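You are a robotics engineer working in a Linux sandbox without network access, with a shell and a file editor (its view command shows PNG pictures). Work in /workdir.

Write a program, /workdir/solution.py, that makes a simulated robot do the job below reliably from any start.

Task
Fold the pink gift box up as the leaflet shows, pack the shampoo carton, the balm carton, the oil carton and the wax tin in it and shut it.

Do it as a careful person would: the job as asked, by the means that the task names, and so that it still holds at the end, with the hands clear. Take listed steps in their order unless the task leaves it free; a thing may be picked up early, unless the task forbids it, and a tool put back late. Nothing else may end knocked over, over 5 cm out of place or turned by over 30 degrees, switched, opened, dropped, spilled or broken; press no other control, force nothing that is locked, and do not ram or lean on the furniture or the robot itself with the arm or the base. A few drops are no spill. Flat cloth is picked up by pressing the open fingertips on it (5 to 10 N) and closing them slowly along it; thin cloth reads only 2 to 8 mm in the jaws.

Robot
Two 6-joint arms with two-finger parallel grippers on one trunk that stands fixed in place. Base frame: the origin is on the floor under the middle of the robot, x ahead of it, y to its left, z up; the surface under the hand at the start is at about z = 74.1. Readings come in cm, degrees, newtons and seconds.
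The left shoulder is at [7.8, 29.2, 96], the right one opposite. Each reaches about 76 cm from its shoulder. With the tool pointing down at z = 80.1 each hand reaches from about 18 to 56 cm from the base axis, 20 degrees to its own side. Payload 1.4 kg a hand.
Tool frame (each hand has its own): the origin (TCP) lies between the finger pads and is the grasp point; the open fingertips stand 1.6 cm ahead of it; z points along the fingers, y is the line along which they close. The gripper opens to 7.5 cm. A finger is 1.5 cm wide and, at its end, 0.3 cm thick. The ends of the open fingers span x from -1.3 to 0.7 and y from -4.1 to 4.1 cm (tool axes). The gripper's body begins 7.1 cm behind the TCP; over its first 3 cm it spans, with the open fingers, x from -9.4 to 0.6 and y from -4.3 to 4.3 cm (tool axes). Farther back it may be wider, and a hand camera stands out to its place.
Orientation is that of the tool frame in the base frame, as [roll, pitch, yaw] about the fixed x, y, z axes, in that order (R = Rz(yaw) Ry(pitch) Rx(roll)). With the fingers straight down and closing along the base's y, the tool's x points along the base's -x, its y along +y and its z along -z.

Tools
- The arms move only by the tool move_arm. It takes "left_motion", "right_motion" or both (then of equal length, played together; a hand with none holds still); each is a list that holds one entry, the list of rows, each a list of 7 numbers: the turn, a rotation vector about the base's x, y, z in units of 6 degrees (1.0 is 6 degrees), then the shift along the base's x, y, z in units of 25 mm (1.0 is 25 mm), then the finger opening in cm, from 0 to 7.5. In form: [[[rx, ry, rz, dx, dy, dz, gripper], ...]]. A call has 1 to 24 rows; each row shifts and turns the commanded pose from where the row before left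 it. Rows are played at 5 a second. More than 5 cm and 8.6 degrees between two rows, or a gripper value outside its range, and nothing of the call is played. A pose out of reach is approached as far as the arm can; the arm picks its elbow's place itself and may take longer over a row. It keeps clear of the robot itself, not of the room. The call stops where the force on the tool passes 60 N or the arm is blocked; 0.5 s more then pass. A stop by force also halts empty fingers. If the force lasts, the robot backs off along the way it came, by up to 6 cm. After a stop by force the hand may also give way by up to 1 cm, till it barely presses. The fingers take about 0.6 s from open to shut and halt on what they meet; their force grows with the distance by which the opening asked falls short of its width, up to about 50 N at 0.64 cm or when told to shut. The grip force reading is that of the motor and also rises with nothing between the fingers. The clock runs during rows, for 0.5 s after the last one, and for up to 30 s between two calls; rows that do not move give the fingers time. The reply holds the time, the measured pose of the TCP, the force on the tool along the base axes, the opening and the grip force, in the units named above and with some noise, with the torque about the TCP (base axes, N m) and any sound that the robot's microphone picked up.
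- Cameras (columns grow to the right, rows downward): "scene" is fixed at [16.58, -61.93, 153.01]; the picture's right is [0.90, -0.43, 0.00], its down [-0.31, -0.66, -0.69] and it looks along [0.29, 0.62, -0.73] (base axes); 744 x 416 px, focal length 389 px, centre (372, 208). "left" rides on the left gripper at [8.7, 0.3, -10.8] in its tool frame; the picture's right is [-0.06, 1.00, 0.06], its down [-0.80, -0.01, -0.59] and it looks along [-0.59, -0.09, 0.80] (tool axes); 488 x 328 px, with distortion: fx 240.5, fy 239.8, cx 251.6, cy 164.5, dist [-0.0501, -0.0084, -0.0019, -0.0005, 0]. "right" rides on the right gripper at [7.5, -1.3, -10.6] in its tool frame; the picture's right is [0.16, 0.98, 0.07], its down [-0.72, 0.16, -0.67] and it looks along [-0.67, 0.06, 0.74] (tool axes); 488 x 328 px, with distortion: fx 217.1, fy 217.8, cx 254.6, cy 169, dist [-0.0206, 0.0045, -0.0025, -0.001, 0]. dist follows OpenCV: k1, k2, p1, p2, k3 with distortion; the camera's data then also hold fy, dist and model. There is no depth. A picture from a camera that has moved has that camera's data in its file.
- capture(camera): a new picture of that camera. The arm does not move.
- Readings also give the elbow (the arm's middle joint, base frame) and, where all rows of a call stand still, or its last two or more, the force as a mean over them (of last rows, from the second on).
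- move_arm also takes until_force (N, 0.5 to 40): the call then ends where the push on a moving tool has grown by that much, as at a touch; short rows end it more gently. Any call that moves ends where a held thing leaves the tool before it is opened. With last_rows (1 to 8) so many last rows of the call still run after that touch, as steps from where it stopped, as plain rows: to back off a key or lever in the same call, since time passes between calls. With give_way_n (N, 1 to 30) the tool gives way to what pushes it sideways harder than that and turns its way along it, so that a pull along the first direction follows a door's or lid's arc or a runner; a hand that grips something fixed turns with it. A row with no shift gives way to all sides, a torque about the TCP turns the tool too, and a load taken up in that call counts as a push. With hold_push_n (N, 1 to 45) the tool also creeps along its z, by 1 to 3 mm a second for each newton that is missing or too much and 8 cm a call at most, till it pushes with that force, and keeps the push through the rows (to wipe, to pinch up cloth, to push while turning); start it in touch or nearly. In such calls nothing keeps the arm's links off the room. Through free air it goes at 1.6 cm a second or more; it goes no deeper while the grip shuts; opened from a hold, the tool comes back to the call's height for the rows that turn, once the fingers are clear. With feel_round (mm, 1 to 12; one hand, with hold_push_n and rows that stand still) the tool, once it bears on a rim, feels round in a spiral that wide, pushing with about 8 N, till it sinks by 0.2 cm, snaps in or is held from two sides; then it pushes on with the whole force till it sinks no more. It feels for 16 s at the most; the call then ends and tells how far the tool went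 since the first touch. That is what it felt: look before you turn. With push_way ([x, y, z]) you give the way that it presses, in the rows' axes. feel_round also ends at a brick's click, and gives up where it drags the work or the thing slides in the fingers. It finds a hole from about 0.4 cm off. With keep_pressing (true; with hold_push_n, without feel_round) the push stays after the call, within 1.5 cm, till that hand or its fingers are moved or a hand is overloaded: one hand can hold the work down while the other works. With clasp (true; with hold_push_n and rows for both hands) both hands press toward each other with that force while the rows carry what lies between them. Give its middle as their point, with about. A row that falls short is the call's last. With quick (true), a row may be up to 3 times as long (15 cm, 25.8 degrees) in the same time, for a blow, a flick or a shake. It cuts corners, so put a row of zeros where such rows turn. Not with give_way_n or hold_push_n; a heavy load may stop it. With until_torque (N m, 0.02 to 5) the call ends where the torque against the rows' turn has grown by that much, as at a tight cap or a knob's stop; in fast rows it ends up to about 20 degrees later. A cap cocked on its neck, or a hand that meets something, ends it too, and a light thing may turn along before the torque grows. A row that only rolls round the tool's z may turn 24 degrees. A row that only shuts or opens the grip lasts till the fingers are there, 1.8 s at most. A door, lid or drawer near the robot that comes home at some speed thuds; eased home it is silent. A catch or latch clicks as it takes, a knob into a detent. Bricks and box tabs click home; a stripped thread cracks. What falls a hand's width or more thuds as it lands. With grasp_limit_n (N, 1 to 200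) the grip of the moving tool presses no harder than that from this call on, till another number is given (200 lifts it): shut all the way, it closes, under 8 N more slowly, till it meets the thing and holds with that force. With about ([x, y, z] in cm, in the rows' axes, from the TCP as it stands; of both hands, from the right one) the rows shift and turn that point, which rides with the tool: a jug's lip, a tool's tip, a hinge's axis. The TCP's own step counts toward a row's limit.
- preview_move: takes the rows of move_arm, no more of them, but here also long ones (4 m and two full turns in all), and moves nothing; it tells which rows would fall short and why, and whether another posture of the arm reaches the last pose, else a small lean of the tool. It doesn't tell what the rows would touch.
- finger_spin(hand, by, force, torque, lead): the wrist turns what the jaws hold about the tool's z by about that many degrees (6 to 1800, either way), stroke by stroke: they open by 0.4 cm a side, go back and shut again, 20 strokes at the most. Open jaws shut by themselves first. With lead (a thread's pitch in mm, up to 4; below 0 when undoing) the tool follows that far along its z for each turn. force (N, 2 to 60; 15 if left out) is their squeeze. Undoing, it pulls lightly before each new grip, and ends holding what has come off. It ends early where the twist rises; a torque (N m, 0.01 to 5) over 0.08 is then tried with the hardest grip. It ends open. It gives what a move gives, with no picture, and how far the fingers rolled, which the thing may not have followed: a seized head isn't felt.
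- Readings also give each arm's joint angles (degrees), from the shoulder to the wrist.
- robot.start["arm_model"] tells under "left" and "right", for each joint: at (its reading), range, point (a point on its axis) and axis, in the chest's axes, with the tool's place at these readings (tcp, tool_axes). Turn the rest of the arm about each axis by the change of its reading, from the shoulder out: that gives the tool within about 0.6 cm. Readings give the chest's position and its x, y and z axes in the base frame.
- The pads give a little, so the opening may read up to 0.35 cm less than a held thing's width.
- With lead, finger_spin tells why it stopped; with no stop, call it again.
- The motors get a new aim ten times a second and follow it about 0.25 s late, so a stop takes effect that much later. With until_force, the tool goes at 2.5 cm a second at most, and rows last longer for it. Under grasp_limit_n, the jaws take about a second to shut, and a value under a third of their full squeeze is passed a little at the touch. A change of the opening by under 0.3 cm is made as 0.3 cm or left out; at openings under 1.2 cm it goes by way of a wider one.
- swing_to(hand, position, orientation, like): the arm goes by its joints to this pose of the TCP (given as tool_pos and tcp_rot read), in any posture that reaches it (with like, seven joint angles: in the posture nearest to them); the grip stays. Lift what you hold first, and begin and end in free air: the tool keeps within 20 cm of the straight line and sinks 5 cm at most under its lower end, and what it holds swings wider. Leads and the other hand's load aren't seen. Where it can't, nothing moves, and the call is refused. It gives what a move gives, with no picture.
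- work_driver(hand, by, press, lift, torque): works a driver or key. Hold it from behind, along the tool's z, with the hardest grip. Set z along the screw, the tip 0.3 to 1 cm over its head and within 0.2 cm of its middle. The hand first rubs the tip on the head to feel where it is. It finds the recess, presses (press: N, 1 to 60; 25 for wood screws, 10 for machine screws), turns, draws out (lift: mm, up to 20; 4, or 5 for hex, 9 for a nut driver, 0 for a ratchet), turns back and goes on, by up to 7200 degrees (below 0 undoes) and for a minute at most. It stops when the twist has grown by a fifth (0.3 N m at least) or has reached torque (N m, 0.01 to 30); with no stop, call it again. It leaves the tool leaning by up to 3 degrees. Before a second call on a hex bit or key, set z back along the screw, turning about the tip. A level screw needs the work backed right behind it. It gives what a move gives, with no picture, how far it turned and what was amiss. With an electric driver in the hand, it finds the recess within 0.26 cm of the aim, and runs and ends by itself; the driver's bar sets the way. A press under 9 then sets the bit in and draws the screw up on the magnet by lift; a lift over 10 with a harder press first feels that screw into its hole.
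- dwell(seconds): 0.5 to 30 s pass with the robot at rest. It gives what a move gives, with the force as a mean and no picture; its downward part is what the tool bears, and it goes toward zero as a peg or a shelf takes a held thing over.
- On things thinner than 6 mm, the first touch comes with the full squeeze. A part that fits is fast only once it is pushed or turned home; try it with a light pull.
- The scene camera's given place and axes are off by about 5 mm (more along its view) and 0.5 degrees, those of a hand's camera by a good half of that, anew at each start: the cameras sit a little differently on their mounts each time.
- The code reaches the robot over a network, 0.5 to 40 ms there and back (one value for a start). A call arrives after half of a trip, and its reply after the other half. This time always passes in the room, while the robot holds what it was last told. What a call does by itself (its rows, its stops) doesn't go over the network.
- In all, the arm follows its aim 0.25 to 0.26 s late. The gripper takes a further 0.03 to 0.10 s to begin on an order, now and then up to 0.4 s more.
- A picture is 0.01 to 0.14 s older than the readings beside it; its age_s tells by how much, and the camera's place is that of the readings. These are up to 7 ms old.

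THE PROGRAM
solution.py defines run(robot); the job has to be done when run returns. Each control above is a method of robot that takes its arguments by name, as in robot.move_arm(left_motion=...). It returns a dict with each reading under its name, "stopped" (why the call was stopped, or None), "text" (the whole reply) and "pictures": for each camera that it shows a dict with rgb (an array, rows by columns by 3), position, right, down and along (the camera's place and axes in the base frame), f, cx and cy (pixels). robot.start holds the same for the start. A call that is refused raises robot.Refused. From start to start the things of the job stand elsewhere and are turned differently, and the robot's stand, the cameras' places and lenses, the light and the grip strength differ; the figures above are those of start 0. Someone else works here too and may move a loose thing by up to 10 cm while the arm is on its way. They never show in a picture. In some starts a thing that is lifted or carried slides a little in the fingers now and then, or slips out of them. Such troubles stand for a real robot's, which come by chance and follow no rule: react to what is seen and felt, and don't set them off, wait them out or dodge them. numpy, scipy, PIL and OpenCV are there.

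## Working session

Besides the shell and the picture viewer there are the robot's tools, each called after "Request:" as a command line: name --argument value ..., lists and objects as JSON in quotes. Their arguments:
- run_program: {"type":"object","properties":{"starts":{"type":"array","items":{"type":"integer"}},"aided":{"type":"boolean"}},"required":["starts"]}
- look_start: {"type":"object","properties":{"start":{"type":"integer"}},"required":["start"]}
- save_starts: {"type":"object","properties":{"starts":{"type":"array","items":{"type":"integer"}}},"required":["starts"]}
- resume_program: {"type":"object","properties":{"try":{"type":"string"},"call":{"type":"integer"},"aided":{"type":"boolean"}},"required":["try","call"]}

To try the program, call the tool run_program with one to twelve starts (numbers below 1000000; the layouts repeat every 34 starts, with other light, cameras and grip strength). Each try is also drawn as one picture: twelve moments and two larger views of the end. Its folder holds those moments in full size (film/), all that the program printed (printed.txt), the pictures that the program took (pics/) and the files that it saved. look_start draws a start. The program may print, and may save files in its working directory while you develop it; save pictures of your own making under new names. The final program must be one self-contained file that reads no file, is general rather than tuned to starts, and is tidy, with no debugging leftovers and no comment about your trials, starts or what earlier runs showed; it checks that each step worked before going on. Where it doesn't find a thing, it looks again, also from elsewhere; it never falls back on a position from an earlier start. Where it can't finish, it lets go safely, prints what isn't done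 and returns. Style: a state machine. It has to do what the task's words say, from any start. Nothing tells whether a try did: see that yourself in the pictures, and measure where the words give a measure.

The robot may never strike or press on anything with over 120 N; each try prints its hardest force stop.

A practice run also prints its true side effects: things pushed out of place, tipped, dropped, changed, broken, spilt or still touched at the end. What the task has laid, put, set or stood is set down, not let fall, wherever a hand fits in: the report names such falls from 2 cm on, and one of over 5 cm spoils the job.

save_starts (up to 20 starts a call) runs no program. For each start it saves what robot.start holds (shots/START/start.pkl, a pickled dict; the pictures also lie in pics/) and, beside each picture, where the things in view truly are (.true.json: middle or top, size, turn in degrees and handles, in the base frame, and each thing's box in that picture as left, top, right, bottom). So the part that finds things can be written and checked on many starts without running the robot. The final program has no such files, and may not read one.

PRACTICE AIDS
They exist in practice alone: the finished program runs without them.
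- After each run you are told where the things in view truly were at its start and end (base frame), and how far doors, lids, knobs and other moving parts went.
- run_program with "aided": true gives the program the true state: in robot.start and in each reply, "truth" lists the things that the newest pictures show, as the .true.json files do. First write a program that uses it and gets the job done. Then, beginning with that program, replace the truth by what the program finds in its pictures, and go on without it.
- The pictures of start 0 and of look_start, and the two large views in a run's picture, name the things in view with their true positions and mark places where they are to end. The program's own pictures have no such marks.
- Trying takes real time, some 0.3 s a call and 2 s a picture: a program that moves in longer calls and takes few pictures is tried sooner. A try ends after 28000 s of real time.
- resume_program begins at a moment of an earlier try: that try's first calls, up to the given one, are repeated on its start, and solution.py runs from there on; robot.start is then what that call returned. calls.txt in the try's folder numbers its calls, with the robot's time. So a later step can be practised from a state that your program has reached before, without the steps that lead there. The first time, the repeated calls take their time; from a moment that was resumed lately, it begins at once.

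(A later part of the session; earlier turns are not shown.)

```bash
                return min((block_distance(good.dots(), *block).min() for good in world.goods.values()
                            for block in panel_blocks(world.poses())), default=np.inf)

        enough = min(gap(here) - 0.2, 1.5)
        for depth, aside, turn in itertools.product(np.arange(least, world.depth - 15, 3), range(-16, 17, 4), (0, -12, 12)):
            x = (world.table[:3, 3] @ world.table[:3, 0] + depth - aside * world.table[1, 0]) / world.table[0, 0]
            place = np.array([x, aside, square + turn])
            if 33 < x < max(41, world.table[0, 3] + least + 5) and min(map(gap, np.linspace(here, place, 5)[1:])) > enough:
                yield place

    def arrange(self, plan, least=7.0):
        """The best plan, after drawing the box to a better place if the hands can't work where it is."""
        for _ in range(3):
            here, found = self.world.x[World.PLACE], plan()
            best = (found[0] + 1, None)
            for place in sorted(self.berths(least), key=lambda p: norm((p - here) * (1, 1, 0.3))) if found[0] < -3 else ():
                with self.world.box_at(place):
                    best = max(best, (plan()[0], place), key=lambda pair: pair[0])
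                if best[0] > -2:
                    break
            if best[1] is None:
                break
            self.drag(best[1])
        else:
            found = plan()
        if found[1] is None:
            raise Setback("the hands have no room for the next step")
        return found[1:]

    def drag(self, place):
        """Presses on the box and draws it to this place (x, y, yaw)."""
        world, here = self.world, self.world.x[World.PLACE]
        if world.angle("lid") > 80:
            ranked = self.holds([(0, -2), (-3, -2)], z=TOP, force=14)
        elif world.packed:
            ranked = self.holds([(0, 10.5), (-3, 10.5)], force=14)
        else:
            ranked = self.holds([(0, 2), (-4, 2), (4, 2), (0, -3), (0, 6)], force=14)
        with world.box_at(place):
            hold = self.best(self.rank([(cost - self.comfort(room), hand, [hold.step(-14 * EZ), hold.step().raised(7)], hold)
                                        for room, cost, hand, _, hold in ranked]))[1]
        if hold is None:
            if norm(place - here) < 6:
                raise Setback("no hand can draw the box")
            return self.drag((here + place) / 2)
        arm = self.arms[hold.hand]
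        self.alone(hold.hand, hold.step())
        self.look([hold.hand, "scene"])
        self.press(hold, 14)
        grasp, path = inv(arm.place()) @ world.box(), []
        for between in np.linspace(world.x[World.PLACE], place, 5):
            with world.box_at(between):
                path.append(hold.step(-14 * EZ))
        way = path[-1].T[:3, 3] - path[0].T[:3, 3]
        arm.go(*[step._replace(force=step.force + 4.5 * way / (norm(way) + 0.5)) for step in path], path[-1], speed=0.6)
        box = arm.place() @ grasp
        world.x[World.PLACE] = *box[:2, 3], here[2] + wrap(heading(box[:, 0]) - here[2])
        world.loosen_box(0.8, 5)
        self.release(hold)
        self.look()

''',
('    def flap_stance(','    def bear_down('),'',
'''        places = [(x, -end * y, 0.05 * abs(x) + 0.05 * y) for x in (0, -4, 4) for y in (3, 10.5, 16)]''',
'''        places = [(x, -end * y) for x in (0, -4, 4) for y in (3, 10.5, 16)]''',
'self.standing()), self.holds(places, self.standing()))','self.standing()), self.holds(places))',
('    def front_stance(','    def lock_front('),'''    def front_stance(self):
        def plan():
            works = self.rank([(cost, s.hand, [s.scoop(11, 0).raised(6), s.scoop(11, 0), s.scoop(9.7, 95), s.roll(40, 0),
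                                               s.roll(90, 0), s.roll(90, 90), s.step(MID, 1.8, 0, 1.0, force=(0, -34))], s)
                               for cost, s in self.stances("front", (0, -2, 2))], self.standing("front"))
            return self.choose(works, self.holds([(x, y) for x in (0, -3, 3) for y in (4, 1, 10.5)]))

        return self.arrange(plan)

    def scoop_front(self, stance):
        """Gets a finger under the lifted front edge, and raises the three front panels by it."""
        arm = self.arms[stance.hand]
        arm.settle(stance.scoop(11.2, 0).raised(0.5))
        arm.go(stance.step(10.6, 0, -25, 3, force=(0, -2)))
        arm.follow([stance.scoop(9.7, angle, 4) for angle in range(6, 96)], 1, 8, 1.3)
        arm.go(*[stance.scoop(9.7, angle) for angle in (80, 60, 45)], stance.scoop(11.5, 40))

    def roll_front(self, stance):
        """Stands the front wall up, and rolls the inner wall over the ears and down."""
        arm, start = self.arms[stance.hand], min(stance.polar("inner", -17.95)[1] - 12, self.world.angle("front") + 2)
        arm.settle(stance.roll(start, 0).raised(5))
        arm.settle(stance.roll(start, 0).raised(1.5))
        arm.go(*[stance.roll(wall, 0) for wall in (55, 70, 85)])
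        arm.go(*[stance.roll(90, over, over / 30) for over in (10, 30, 50, 70)], speed=0.6)
        arm.go(*[stance.roll(90, over, 7) for over in range(90, 131, 10)], speed=0.3)
        arm.go(*[stance.roll(90, over) for over in (140, 150, 160)], speed=0.3, rest=1, grasp_limit_n=20)
        arm.go(stance.step(MID, 3, 0, 1.0), speed=0.3, rest=2)

''',
('    def lock_front(',None),'''    def stroke_front(self, stance):
        """Pinches the rolled wall shut and strokes it downward, which sets the tabs in their slots."""
        arm = self.arms[stance.hand]
        arm.go(stance.step(0.8, 1.8, 0, 2.8), speed=0.4, rest=1)
        arm.go(stance.step(MID, 2.2, 0, 1.0)._replace(grip=0), speed=0.3, rest=3, grasp_limit_n=12)
        for push in (18, 26, 34):
            if not self.tabs_clicked() and stance.where(arm)[1] > 0.7:
                arm.go(stance.step(MID, 1.8, 0, 1.0, force=(0, -push))._replace(grip=0), speed=0.2, rest=1)
        arm.relax()
        arm.go(stance.step(1.6, 1.8, 0, 4.0), speed=0.5, grasp_limit_n=200)

    def tabs_clicked(self):
        return sum(arm.clicks for arm in self.arms.values()) >= 2

    def lid_options(self, length, last):
        return self.rank([(cost + 0.3 * abs(s.along), s.hand, [
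            s.heave(length + 3, 0).raised(7), *[s.heave(length, angle) for angle in (0, 35, 75)],
            *[s.lower(angle, angle / 9) for angle in (30, 66, 90) if angle <= last]], s)
            for cost, s in self.stances("back", (0, -2, 2), (-12, 4, 20, 35))], self.standing("back"))

    def raise_lid(self, stance, panel, y):
        """Lifts the lid by its far end, then pushes it low down, so that it is the back wall that comes upright."""
        arm, (length, start) = self.arms[stance.hand], stance.polar(panel, y)
        start = min(start, 70)
        outside = stance.heave(length + 3, start - 3)
        arm.glide(self.over(outside))
        arm.settle(outside.raised(0.3))
        if start < 8:
            arm.go(stance.heave(length + 2, 0)._replace(force=-2 * EZ))
        arm.go(*[stance.heave(length, start + more, 2) for more in (1, 3, 6)], speed=0.6)
        arm.go(*[stance.heave(length - 0.8, angle, 2) for angle in np.arange(start + 12, 78, 6)], speed=0.9)
        arm.go(stance.heave(16, 85), stance.heave(12.5, 95), stance.lower(30, 2), speed=0.7)
''')
ed('src/b_blank.py','Panel = namedtuple','TOP = WALL + BOARD\nPanel = namedtuple')
ed('src/a_geom.py','import itertools\nimport re\nfrom collections import namedtuple\n','import enum\nimport itertools\nimport re\nfrom collections import namedtuple\nfrom contextlib import contextmanager\n')
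ed('src/d_world.py','''    CREASE = {''','''    PLACE = np.array([0, 1, 3])
    CREASE = {''','''    def angle(self''','''    @contextmanager
    def box_at(self, place):
        """Imagines the box at another place (x, y, yaw)."""
        here = self.x[self.PLACE]
        self.x[self.PLACE] = place
        try:
            yield
        finally:
            self.x[self.PLACE] = here

    def angle(self''','self.P[[0, 1, 3], [0, 1, 3]]','self.P[self.PLACE, self.PLACE]','self.x[[0, 1, 3]] = best','self.x[self.PLACE] = best')
ed('src/e_goods.py','''    def place(self''','''    def dots(self, share=1.0):
        """Points spread over this share of the top."""
        share *= 0.8 if self.name == TIN else 1
        return apply(self.T, np.mgrid[-1:1:8j, -1:1:4j, 1:2].reshape(3, -1).T * self.size * (share / 2, share / 2, 1))

    def place(self''',
'''    inside = apply(good.T, (np.mgrid[-0.45:0.45:8j, -0.4:0.4:4j, 1:2].reshape(3, -1).T * good.size))
''','','visible(inside)','visible(good.dots(0.85))')
open('src/g_pack.py','w').write('''

# ---------------------------------------------------------------- packing

BITE = 1.25   # how far below a good's top the fingertips reach


class Grasp(namedtuple("Grasp", "hand turn lean")):
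    """A hand that closes across a good's width."""

    def step(self, good, opening, rise=0.0):
        R, point = rot(EZ, heading(good.T[:, 0]) + self.turn) @ DOWN @ rot(EY, -self.lean), np.array([-0.25, 0, 1.6])
        return Step(tool_at(R, good.place() + (good.size[2] - BITE + rise) * EZ, point),
                    min(good.size[1] + opening, WIDE), point=point)


class Packer(Folder):
    """The ways of finding, fetching and stowing the goods."""

    def find_goods(self, views, names):
        """Takes for each good the find on which the views agree best."""
        world, eyes, poses = self.world, [self.world.eye(view) for view in views], self.world.poses()
        for name in names:
            masks = [cv2.dilate(view.tinted(KINDS[name][0]), np.ones((5, 5))) for view in views]
            best = (1.0, None)
            for good, score in itertools.chain(*[spot_good(*seen, name, poses, world.x[2]) for seen in zip(views, eyes)]):
                for view, eye, mask in zip(views, eyes, masks):
                    px = view.project(eye, good.dots(0.8))[None]
                    score += 0.5 * np.mean(view.shows(px) * (2.0 * sample(mask, px) - 1))
                if self.inland(good.place()) > 0 and score > best[0]:
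                    best = (score, good)
            world.goods.pop(name, None)
            if best[1]:
                world.goods[name] = best[1]

    def seek_goods(self, names, views=()):
        """Looks for these goods from where the hands are, then from elsewhere."""
        self.find_goods([*views, *self.look()], names)
        for (x, y, turn), hand in itertools.product(((32, 36, 0), (24, 44, 45), (22, 22, -20), (36, 12, -30)), HANDS):
            missing = [name for name in names if name not in self.world.goods]
            if missing:
                self.alone(hand, Step(pose(rot(EZ, turn * SIDE[hand]) @ DOWN, (x, y * SIDE[hand], self.world.x[2] + 21)), 3))
                self.find_goods(self.look(), missing)

    def sight(self, view, guess, resize=0.005):
        """The good as the view shows it near the guess, or None."""
        eye, poses = self.world.eye(view), self.world.poses()
        hull = cv2.convexHull(np.float32(view.project(eye, guess.corners())))
        near = [blob for blob in blobs(view, guess.name) if cv2.intersectConvexConvex(hull, blob)[0] > 0.25 * cv2.contourArea(blob)]
        if near:
            good, overlap = fit_good(view, eye, cv2.convexHull(np.vstack(near))[:, 0], guess, poses, resize)
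            if overlap > 0.55:
                return good
        return None

    def slot(self, good):
        """Where the good is let down in the box, and how it is then slid to make room for the next one."""
        (length, width, _), packed = good.size, [other.corners() for other in self.world.packed.values()]
        if not packed:
            x, y, turn, slide = width / 2 - 7.2, 0.2, 90, (0, 0)
        elif len(packed) == 1:
            left = packed[0][:, 0].max()
            x, y, turn = (left + 8.9) / 2, 6.8 - width / 2, 0
            slide = (left + length / 2 + 0.1 - x, 0.5)
        elif len(packed) == 2:
            back = packed[1][:, 1].min()
            x, y, turn = 7.0 - width / 2, (back - 7.35) / 2, 90
            slide = (0, back - length / 2 - 0.1 - y)
        else:
            x, y = (packed[0][:, 0].max() + packed[2][:, 0].min()) / 2, (packed[1][:, 1].min() - 6.5) / 2
            turn, slide = 0, (0, 0)
        box = self.world.box()
        return good._replace(T=box @ pose(rot(EZ, turn), (x, y, BOARD))), box[:3, :2] @ slide

    def grasps(self, good, opening):
        """Ranked ways of holding the good where it is."""
        options = []
        for hand, turn, lean in itertools.product(HANDS, range(0, 360, 30 if good.name == TIN else 180), (0, 10, 20, 30, -10, -20)):
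            grasp = Grasp(hand, turn, lean)
            options.append((0.0015 * lean ** 2, hand, [grasp.step(good, opening, rise) for rise in (0, 7.5)], grasp))
        return self.rank(options, self.standing(good.name), True)

    def draw_near(self, good):
        """Presses lightly on a good that no hand can take, and slides it to where one can."""
        hand = "left" if good.place()[1] > 0 else "right"
        arm, blocks, options = self.arms[hand], self.standing(good.name) + panel_blocks(self.world.poses()), []
        inward = heading(np.array([6, 30 * SIDE[hand]]) - good.place()[:2])

        def on_top(good, lean, shift=(0, 0, 0)):
            R, point = rot(EZ, inward + 180) @ DOWN @ rot(EY, -lean), fingertip(lean, 0)
            return Step(tool_at(R, good.place() + good.size[2] * EZ + shift, point), 1.0, point=point)

        for turn, length in itertools.product(range(0, 360, 20), range(4, 25, 4)):
            shift = length * rot(EZ, inward + turn)[:, 0]
            swept = good.dots() + np.linspace(0, shift, 8)[:, None]
            gaps = np.min([block_distance(swept - 2 * EZ, *block).min(1) for block in blocks], 0)
            if gaps.min() > min(gaps[0] - 0.2, 1.5) and self.inland(swept[-1]).min() > 2.5:
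                cost = 0.08 * length - self.best(self.grasps(good.moved(pose(p=shift)), 2.4))[0]
                options += [(cost + 0.02 * lean, hand, [on_top(good, lean).raised(6), on_top(good, lean), on_top(good, lean, shift)],
                             (lean, shift)) for lean in (5, 20, 35, 48) if cost < 8]
        choice = self.best(self.rank(options, self.standing(good.name), False, 30))[1]
        if choice is None:
            raise Setback(f"the {good.name} is out of reach")
        lean, shift = choice
        self.alone(hand, on_top(good, lean))
        good = self.confirm(hand, good)
        pull = 2 * unit(shift) - 5 * EZ
        arm.settle(on_top(good, lean, -0.4 * unit(shift)).raised(1))
        arm.go(on_top(good, lean, -0.4 * unit(shift))._replace(force=-5 * EZ), speed=0.4)
        arm.go(on_top(good, lean)._replace(force=pull), on_top(good, lean, shift)._replace(force=pull), speed=0.7)
        arm.relax()
        self.lift(hand)

    def confirm(self, hand, good):
        """The good as the hand over it sees it."""
        seen = self.sight(self.picture(hand), good, 0.04)
        if seen is None or norm(seen.place() - good.place()) > 3:
            raise Setback(f"the {good.name} is not where it was")
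        return seen

    def pick(self, good, grasp):
        arm = self.arms[grasp.hand]
        opening = 2.4 if self.room(grasp.hand, [grasp.step(good, 2.4)], self.standing(good.name), True)[0] > 1 else 1.2
        self.alone(grasp.hand, grasp.step(good, opening))
        good = self.confirm(grasp.hand, good)
        arm.settle(grasp.step(good, opening, 3))
        good = self.world.goods[good.name] = self.confirm(grasp.hand, good)
        arm.settle(grasp.step(good, opening, BITE + 0.6))
        arm.go(grasp.step(good, opening), speed=0.4, rest=1)
        if arm.miss(grasp.step(good, opening))[2] > 0.6:
            raise Setback(f"the fingers do not pass the {good.name}")
        arm.go(grasp.step(good, -1.2), rest=6, grasp_limit_n=9)
        if abs(arm.width - good.size[1]) > 0.7:
            raise Setback(f"the {good.name} is not in the jaws")
        middle = apply(arm.place(), (0, 0, 1.2)) - good.place()
        good = good._replace(T=pose(p=arm.place()[:3, 1] * (middle @ arm.place()[:3, 1])) @ good.T)
        arm.carried = good.moved(inv(arm.place()))
        del self.world.goods[good.name]
        self.lift(grasp.hand)

    def check_load(self, arm):
        """Looks at the box, and at how the good now sits in the jaws."""
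        view = self.look([arm.hand])[0]
        seen = self.sight(view, arm.carried.moved(arm.place()))
        if arm.width < arm.carried.size[1] - 0.9:
            raise Setback(f"the {arm.carried.name} has slipped out")
        if seen:
            arm.carried = seen.moved(inv(arm.place()))

    def stow(self, grasp):
        """Sets the carried good down in its slot."""
        arm, world = self.arms[grasp.hand], self.world

        def above(rise):
            step = grasp.step(self.slot(arm.carried)[0], 0)
            held, slot = arm.carried.moved(step.T), self.slot(arm.carried)[0]
            return Step(pose(p=slot.place() - held.place() + rise * EZ) @ step.T, arm.grip, point=step.point)

        self.alone(arm.hand, above(0))
        for _ in range(3):
            for rise in (5.8, 3.0):
                self.check_load(arm)
                arm.settle(above(rise))
            arm.go(above(1.2), speed=0.4, rest=1)
            if arm.miss(above(1.2))[2] < 0.5:
                break
            arm.go(above(5.8))
            world.loosen_box(0.5, 2)
            self.review(arm.hand)
        else:
            raise Setback(f"the {arm.carried.name} does not go into its place")
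        slid = above(0.15)._replace(T=pose(p=self.slot(arm.carried)[1]) @ above(0.15).T)
        arm.go(above(0.5), slid.raised(0.3), slid.raised(-0.15)._replace(force=-2 * EZ), speed=0.3, rest=1)
        world.packed[arm.carried.name] = arm.carried.moved(inv(world.box()) @ slid.raised(-0.15).T)
        self.open_jaws(arm)
        world.loosen_box(0.5, 2)
        self.lift(arm.hand)
        self.review(arm.hand)

    def open_jaws(self, arm):
        arm.carried = None
        arm.relax()
        arm.go(arm.here()._replace(grip=min(arm.width + 1.0, WIDE)), speed=0.4, rest=2, grasp_limit_n=200)
        arm.go(arm.here().raised(2), speed=0.5)

    def review(self, hand):
        """Measures where the packed goods lie."""
        world, view = self.world, self.look([hand, "scene"])[0]
        for name, good in world.packed.items():
            seen = self.sight(view, good.moved(world.box()))
            if seen:
                world.packed[name] = seen.moved(inv(world.box()))

    def set_down(self, arm):
        """Lowers the carried good on a free spot of the table."""
        good, blocks, options = arm.carried, self.standing() + panel_blocks(self.world.poses()), []
        for x, y, turn in itertools.product(range(28, 53, 4), range(8, 45, 4), range(0, 360, 45)):
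            lying = good._replace(T=pose(rot(EZ, turn), (x, y * SIDE[arm.hand], self.world.x[2])))
            gap = min(self.inland(lying.dots()).min(), *(block_distance(lying.dots(), *block).min() for block in blocks))
            step = Step(lying.T @ inv(good.T), arm.grip)
            options.append((0.02 * y - min(gap, 5), arm.hand, [step, step.raised(7.5)], step))
        step = self.best(self.rank(options))[1]
        self.lift(arm.hand)
        self.alone(arm.hand, step)
        arm.go(step.raised(1), step._replace(force=-2 * EZ), speed=0.6, rest=1)
        self.open_jaws(arm)
''')
open('src/h_job.py','w').write('''

# ---------------------------------------------------------------- the job

FRONT_COURSE = {"front": (0, 3, 28, 52, 90), "rim": (0, 6, 21, 43, 80), "inner": (0, 10, 11, 56, 99)}
LID_COURSE = {"back": (0, 15, 45, 64, 80, 90), "lid": (0, 6, 15, 47, 62, 91)}


class Job(Packer):
    """The steps of the job. Each looks what is left to do, does it and checks it, or raises a Setback."""

    def survey(self):
        world = self.world
        views = [self.picture(camera) for camera in CAMERAS]
        if world.find_box(views, np.arange(-180, 180, 4)) < 0.45 or world.observe(views, {}) < 0.6:
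            raise Setback("the blank is not in view")
        world.find_table(views)
        for hand, (turn, height) in itertools.product(HANDS, ((-40, 13), (20, 9), (-90, 9))):
            place = (np.clip(world.x[0] - 7, 33, 38), 9 * SIDE[hand], world.x[2] + height)
            self.alone(hand, Step(tool_at(rot(EZ, turn * SIDE[hand]) @ DOWN, place), 3.0))
            views.append(self.picture(hand))
            world.sight_fingers(views[-1], self.arms[hand].width)
            world.observe(views[-1:], {})
        self.park()
        self.seek_goods(KINDS, views)

    def square_up(self):
        """Lays the blank along the table's edge, between the arms."""
        best = np.array([37, -3 * cos(self.world.x[3]), 180 * round(self.world.x[3] / 180)])
        for _ in range(2):
            here = self.world.x[World.PLACE]
            place = min([here, *self.berths(12)], key=lambda p: norm((p - best) * (1, 0.7, 0.3)))
            if norm((place - here) * (1, 0.7, 0.3)) > 5:
                self.drag(place)

    def crease(self, name, stance, top, goal):
        """Works a flap over in pinches, each up to the top angle, till it stays at the goal."""
        for _ in range(9):
            if self.world.angle(name) >= goal:
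                return
            if self.world.angle(name) < 7:
                self.crack(stance, flap_length(name))
            else:
                self.ratchet(stance, flap_length(name), top)
            self.look([stance.hand, "scene"], {name: (0, 120)})
        raise Setback(f"the {name.strip('+-')} does not stay up")

    def fold_sides(self):
        for name in ("side+", "side-"):
            if self.world.angle(name) < 80:
                stance, = self.arrange(lambda: self.best(self.flap_options(name, (0, -3, 3))))
                self.alone(stance.hand, stance.step(flap_length(name) - 7, 0, 0, WIDE, INNER))
                self.look(doubts={name: (0, 120)})
                self.crease(name, stance, 165, 80)
                self.lift(stance.hand)

    def fold_ears(self):
        for name in ("front ear+", "back ear+", "front ear-", "back ear-"):
            for _ in range(4):
                if self.world.angle(name) >= 84:
                    break
                stance, hold = self.ear_stance(name)
                self.take_hold(hold, stance.hand, stance.poke(-30), 15)
                if self.world.angle(name) < 35:
                    self.poke_ear(stance)
                    self.lift(stance.hand)
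                    self.look(doubts={name: (-30, 100)})
                if self.world.angle(name) > 15:
                    self.turn_ear(stance, 178)
                    self.lift(stance.hand)
                self.release(hold)
                self.look(doubts={name: (-30, 130)})
            if self.world.angle(name) < 78:
                raise Setback("an ear does not stay in")

    def front_in_place(self):
        return self.tabs_clicked() or sum(map(self.world.angle, FRONT_COURSE)) > 245

    def fold_front(self):
        world = self.world
        if not self.front_in_place():
            if world.angle("front") < 15:
                stance, = self.arrange(lambda: self.best(self.flap_options("rim", (0, -1.5, 1.5), 5.07, False)))
                self.alone(stance.hand, stance.step(-2, 0, 0, WIDE, INNER))
                self.crack(stance, 5.07, 30)
                self.lift(stance.hand)
                self.look(doubts=FRONT_COURSE)
            stance, hold = self.front_stance()
            self.take_hold(hold, stance.hand, stance.scoop(11, 0), 24)
            if world.angle("front") < 15:
                self.scoop_front(stance)
                self.lift(stance.hand)
                self.look(doubts=FRONT_COURSE)
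            if world.angle("front") >= 15:
                self.roll_front(stance)
                self.stroke_front(stance)
                self.lift(stance.hand)
            self.release(hold)
            self.look(doubts=FRONT_COURSE)
        if not self.front_in_place():
            raise Setback("the front wall does not stay rolled over")
        for name, angle in {"front": 89.5, "rim": 80, "inner": 99}.items():
            world.expect(name, angle)
        for name in ("side+", "side-", "front ear+", "front ear-"):
            world.expect(name, 89.3)

    def press_tabs(self):
        """Presses on the rolled wall till both tabs have clicked home."""
        for x in (0, -4, 4):
            if self.tabs_clicked():
                return
            hold, = self.arrange(lambda: self.best(self.holds([(x, -7.7)], z=TOP, grip=0.3, leans=(0, 10), force=32)))
            self.alone(hold.hand, hold.step())
            self.look([hold.hand])
            self.press(hold, 14)
            for force in (22, 30, 38):
                if not self.tabs_clicked() and self.arms[hold.hand].miss(hold.step())[2] > -0.7:
                    self.arms[hold.hand].go(hold.step(-force * EZ), speed=0.3, rest=2)
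            self.release(hold)
            self.look()
        if not self.tabs_clicked():
            raise Setback("the tabs have not clicked home")

    def raise_back(self):
        world = self.world
        if world.angle("flap") < 10:
            stance, = self.arrange(lambda: self.best(self.flap_options("flap", (0, -3, 3), whole=False)))
            self.alone(stance.hand, stance.step(-3, 0, 0, WIDE, INNER))
            self.crease("flap", stance, 100, 10)
            self.lift(stance.hand)

        def plan():
            raised = panel_blocks(world.poses(changes={"back": 90, "lid": 30}))
            return self.choose(self.lid_options(23.6, 30), self.holds([(0, -3), (0, -5), (-3, -5), (3, -5)], raised[5:7]))

        stance, hold = self.arrange(plan)
        arm = self.arms[stance.hand]
        self.take_hold(hold, stance.hand, stance.heave(26.6, 0), 14)
        self.raise_lid(stance, "flap", 32)
        self.look(doubts={"back": (0, 60, 92), "lid": (0, 30, 30)})
        stood = world.angle("back") > 70
        arm.go(stance.heave(12.5, 95), stance.heave(16, 70), stance.heave(22, 35), stance.heave(28, 22))
        self.look(doubts=LID_COURSE)
        self.lift(stance.hand)
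        self.release(hold)
        if not stood:
            raise Setback("the back wall did not come up")

    def fold_tucks(self):
        """The wings must stand by themselves to pass the sides. The flap is to keep its spring, which holds the lid."""
        world = self.world
        for name, top, goal in (("wing+", 178, 89), ("wing-", 178, 89), ("flap", 102, 45)):
            if world.angle(name) < goal:
                stance, hold = self.arrange(lambda: self.choose(self.flap_options(name, (0, -2, 2)),
                                                                self.holds([(x, y) for x in (0, -3, 3) for y in (-3, 0)])))
                self.take_hold(hold, stance.hand, self.on_lid(stance, world.angle("back")), 12)
                self.bear_down(stance)
                self.crease(name, stance, top, goal)
                world.expect("back", 25, 5)
                self.lift(stance.hand)
                self.release(hold)
                self.look(doubts=LID_COURSE)

    def pack(self):
        world = self.world
        for name in [name for name in KINDS if name not in world.packed]:
            for _ in range(3):
                self.seek_goods([name])
                if name not in world.goods:
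                    raise Setback(f"the {name} is not in view")
                picks = self.grasps(world.goods[name], 1.6)
                if self.best(picks)[0] > -4:
                    break
                self.draw_near(world.goods[name])
            else:
                raise Setback(f"the {name} can't be taken")

            def plan():
                pairs = itertools.product(picks, self.grasps(self.slot(world.goods[name])[0], 0))
                return max(((self.comfort(a[0]) + self.comfort(b[0] + 1) - a[1], a[4], b[4]) for a, b in pairs
                            if (a[4].hand, a[4].lean) == (b[4].hand, b[4].lean) and b[0] > 0.1),
                           key=lambda pair: pair[0], default=(-np.inf, None, None))

            take, put = self.arrange(plan, 8)
            self.pick(world.goods[name], take)
            self.stow(put)

    def lid_angle(self):
        return self.world.angle("back") + self.world.angle("lid") - 90

    def shut(self):
        world = self.world

        def plan():
            fronts = self.rank([(cost + 0.3 * abs(s.along), s.hand, [
                s.step(0.6, 0.2, -32, 0.2, INNER), s.step(4, 10, -25, 0.2, INNER), s.step(-1.5, 9, -25, 0.2, INNER),
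                s.step(-2.5, TOP, -10, 0.2, INNER, (0, -14))], s)
                for cost, s in self.stances("front", (0, -2, 2), (-12, 4, 20, 35))], self.standing("back"))
            return self.choose(self.lid_options(20, 90), fronts)

        back, front = self.arrange(plan, 10)
        pusher, tucker = self.arms[back.hand], self.arms[front.hand]
        self.travel(**{back.hand: self.over(back.heave(23, 0)), front.hand: front.step(4, 8, -32, 0.2, INNER)})
        self.look(doubts=LID_COURSE)
        tucker.settle(front.step(1.5, 1, -32, 0.2, INNER))
        tucker.go(front.step(0.6, 0.6, -32, 0.2, INNER), front.step(0.6, 0.2, -32, 0.2, INNER, (0, -6)))
        self.raise_lid(back, "lid", 28.16)
        pusher.go(*[back.lower(angle, 2.5) for angle in (40, 48, 56)], speed=0.5)
        tucker.relax()
        tucker.glide(front.step(3.5, 2, -32, 0.2, INNER), front.step(4, 9, -25, 0.2, INNER))
        aim = 60
        for _ in range(4):
            world.loosen_box(0.6, 2)
            self.look(doubts={"back": (88, 88), "lid": (30, 85)})
            back = back.as_aimed(pusher)
            if abs(self.lid_angle() - 67) < 3.5:
                break
            aim += np.clip(0.8 * (67 - self.lid_angle()), -8, 8)
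            pusher.go(back.lower(aim, 2.5), speed=0.4)
        if abs(self.lid_angle() - 66) > 8:
            raise Setback("the lid does not come down")
        self.tuck_flap(back, front, aim)

    def tuck_flap(self, back, front, aim):
        """One hand braces the lid's hinge; the other bends the flap in by its middle and draws it down into the box."""
        world, pusher, tucker = self.world, self.arms[back.hand], self.arms[front.hand]
        tucker.settle(front.tuck(self.lid_angle(), world.angle("flap")).raised(1.2))
        self.look([front.hand])
        lid = self.lid_angle()
        tucker.settle(front.tuck(lid, world.angle("flap") - 15))
        for flap, push in ((65, 1.0), (80, 2.2), (93, 3.4), (105, 4.6)):
            tucker.go(front.tuck(lid, flap, push), speed=0.4)
            pusher.go(back.lower(aim, 2.5, push))
        world.loosen_box(0.6, 2)
        world.expect("lid", world.angle("lid"), 4)
        self.look(doubts={"flap": (45, 130)})
        back, front = back.as_aimed(pusher), front.as_aimed(tucker)
        for angle in np.linspace(lid, 81, 4)[1:]:
            tucker.go(front.tuck(angle, 105, 4.6), speed=0.4)
            pusher.go(back.lower(aim + angle - lid, 2.5, 4.6), speed=0.3)
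        for flap, push in ((80, 2.3), (30, 0)):
            tucker.go(front.tuck(80, flap, push), speed=0.4)
            pusher.go(back.lower(85, 6, push), speed=0.3)
        pusher.go(back.lower(89, 9), speed=0.3)
        tucker.glide(front.step(1, 8.5, -20, 0.2, INNER))
        world.loosen_box(0.6, 2)
        world.expect("lid", 87, 4)
        self.look(doubts={"flap": (20, 100)})
        tucker.glide(front.step(-2.5, 7.5, -10, 0.2, INNER))
        tucker.go(front.step(-2.5, TOP, -10, 0.2, INNER, (0, -12)), speed=0.4)
        pusher.relax()
        pusher.glide(pusher.here()._replace(grip=WIDE).raised(0.4), pusher.here()._replace(grip=WIDE).raised(5), speed=0.5)
        tucker.relax()
        self.lift(front.hand)
        world.loosen_box(0.6, 2)
        self.look(doubts=LID_COURSE)

    def recover(self):
        """Lets go gently, clears the hands, and looks how things stand."""
        for arm in self.arms.values():
            arm.relax()
        for arm in self.arms.values():
            if arm.carried and arm.width > arm.carried.size[1] - 0.9:
                self.set_down(arm)
            else:
                self.open_jaws(arm)
        self.lift(*HANDS)
        self.world.loosen_box(1, 3)
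        self.look()
''')
ed('src/f_fold.py',
('    def flap_options(','    def ear_stance('),'''    def flap_options(self, name, alongs, length=None, whole=True):
        """Ranked stances for lifting a flap's edge and, if whole, for working it right over."""
        length = length or flap_length(name)
        return self.rank([(cost + 2 * (s.lean < -5), s.hand, [
            s.step(length - 7, 7, 0, WIDE, INNER), s.pinch(length - 7, -4.5, WIDE, 28), s.pinch(length - 6.5, 28, 6, 26)]
            + whole * [s.pinch(-length - 0.8, 28, 5, 24), s.bend(-length - 0.8, length - 1.2, 170, 24)], s)
            for cost, s in self.stances(name, alongs)], self.standing(but="back" if "lid" in lineage(name) else name), True)

    def on_lid(self, stance, back):
        """The inner finger over its place on the lid, when the back wall is at this angle."""
        world, step = self.world, stance.step(flap_length(stance.crease) - 7, 2.5, -4.4, WIDE, INNER)
        place = apply(inv(world.box()) @ step.T, step.point)
        lid = world.poses(changes={"back": back, "lid": min(world.angle("lid"), back)})["lid"]
        return step._replace(T=tool_at(step.T[:3, :3], apply(lid, place), step.point))

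    def bear_down(self, stance):
        """Brings the springy lid down near the table with the inner finger."""
        world = self.world
        self.arms[stance.hand].glide(*[self.on_lid(stance, back) for back in np.linspace(world.angle("back"), 0, 4)], speed=1.2)
        for name in ("back", "lid"):
            world.expect(name, min(world.angle(name), 6), 4)

''')
ed('dev/hook.py',
'''{k: v for k, v in rig.world.__dict__.items() if k != "goods"}, goods={n: tuple(g) for n, g in rig.world.goods.items()},''','''{k: v for k, v in rig.world.__dict__.items() if k not in ("goods", "packed")}, goods={n: tuple(g) for n, g in rig.world.goods.items()}, packed={n: tuple(g) for n, g in rig.world.packed.items()},''',
'''    for h in HANDS:
        a = rig.arms[h] = Arm.__new__(Arm); a.__dict__.update(d["arms"][h]); a.robot, a.world, a.carrying, a.clicks = robot, rig.world, False, 0''','''    rig.world.packed = {n: Good(*g) for n, g in d.get("packed", {}).items()}
    for h in HANDS:
        a = rig.arms[h] = Arm.__new__(Arm); a.clicks = 0; a.__dict__.update(d["arms"][h]); a.robot, a.world, a.carried = robot, rig.world, None''',
('def dev_survey',None),'')
E
cat > dev/t3.py <<'E'
exec(open('dev/t2.py').read())
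class R: pass
ims=[];S={}
for i in range(36):
    s,T=shot(i);R.start=s;r=Job(R);W=r.world;V=[r.view_of(c,s) for c in CAMERAS]
    q=W.find_box(V,np.arange(-180,180,6));W.observe(V,{});W.find_table(V);r.find_goods(V,KINDS);im=np.zeros(GRID.shape[:2]+(3,),np.uint8)
    for n in KINDS:
        if n not in W.goods: print(i,'miss',n,end='; ')
        elif norm(W.goods[n].place()[:2]-T[n]['centre'][:2])>2.5: print(i,'WRONG',n,W.goods[n].place(),T[n]['centre'],end='; ')
    for v in V:
        px,seen=v.table_pixels(W.eye(v),W.x[2]);im[seen]=sample(v.rgb,px).clip(0,255)[seen]
    for y in range(-60,61,10): cv2.circle(im,tuple(np.rint((apply(W.table,(0,y,0))[:2]+(0,65))*2).astype(int).tolist()),1,(0,255,0),-1)
    ims.append(lab(im.transpose(1,0,2)[::-1,::-1][90:170],i));S[i]=(W.x,W.table,W.depth)
mont(ims,6);pickle.dump(S,open('v/tables.pkl','wb'))
E
python3 dev/t3.py
```

```text
4 miss oil carton; 5 miss balm carton; 8 miss wax tin; 18 miss balm carton; 19 miss oil carton; 20 miss wax tin; 26 miss shampoo carton; 
```

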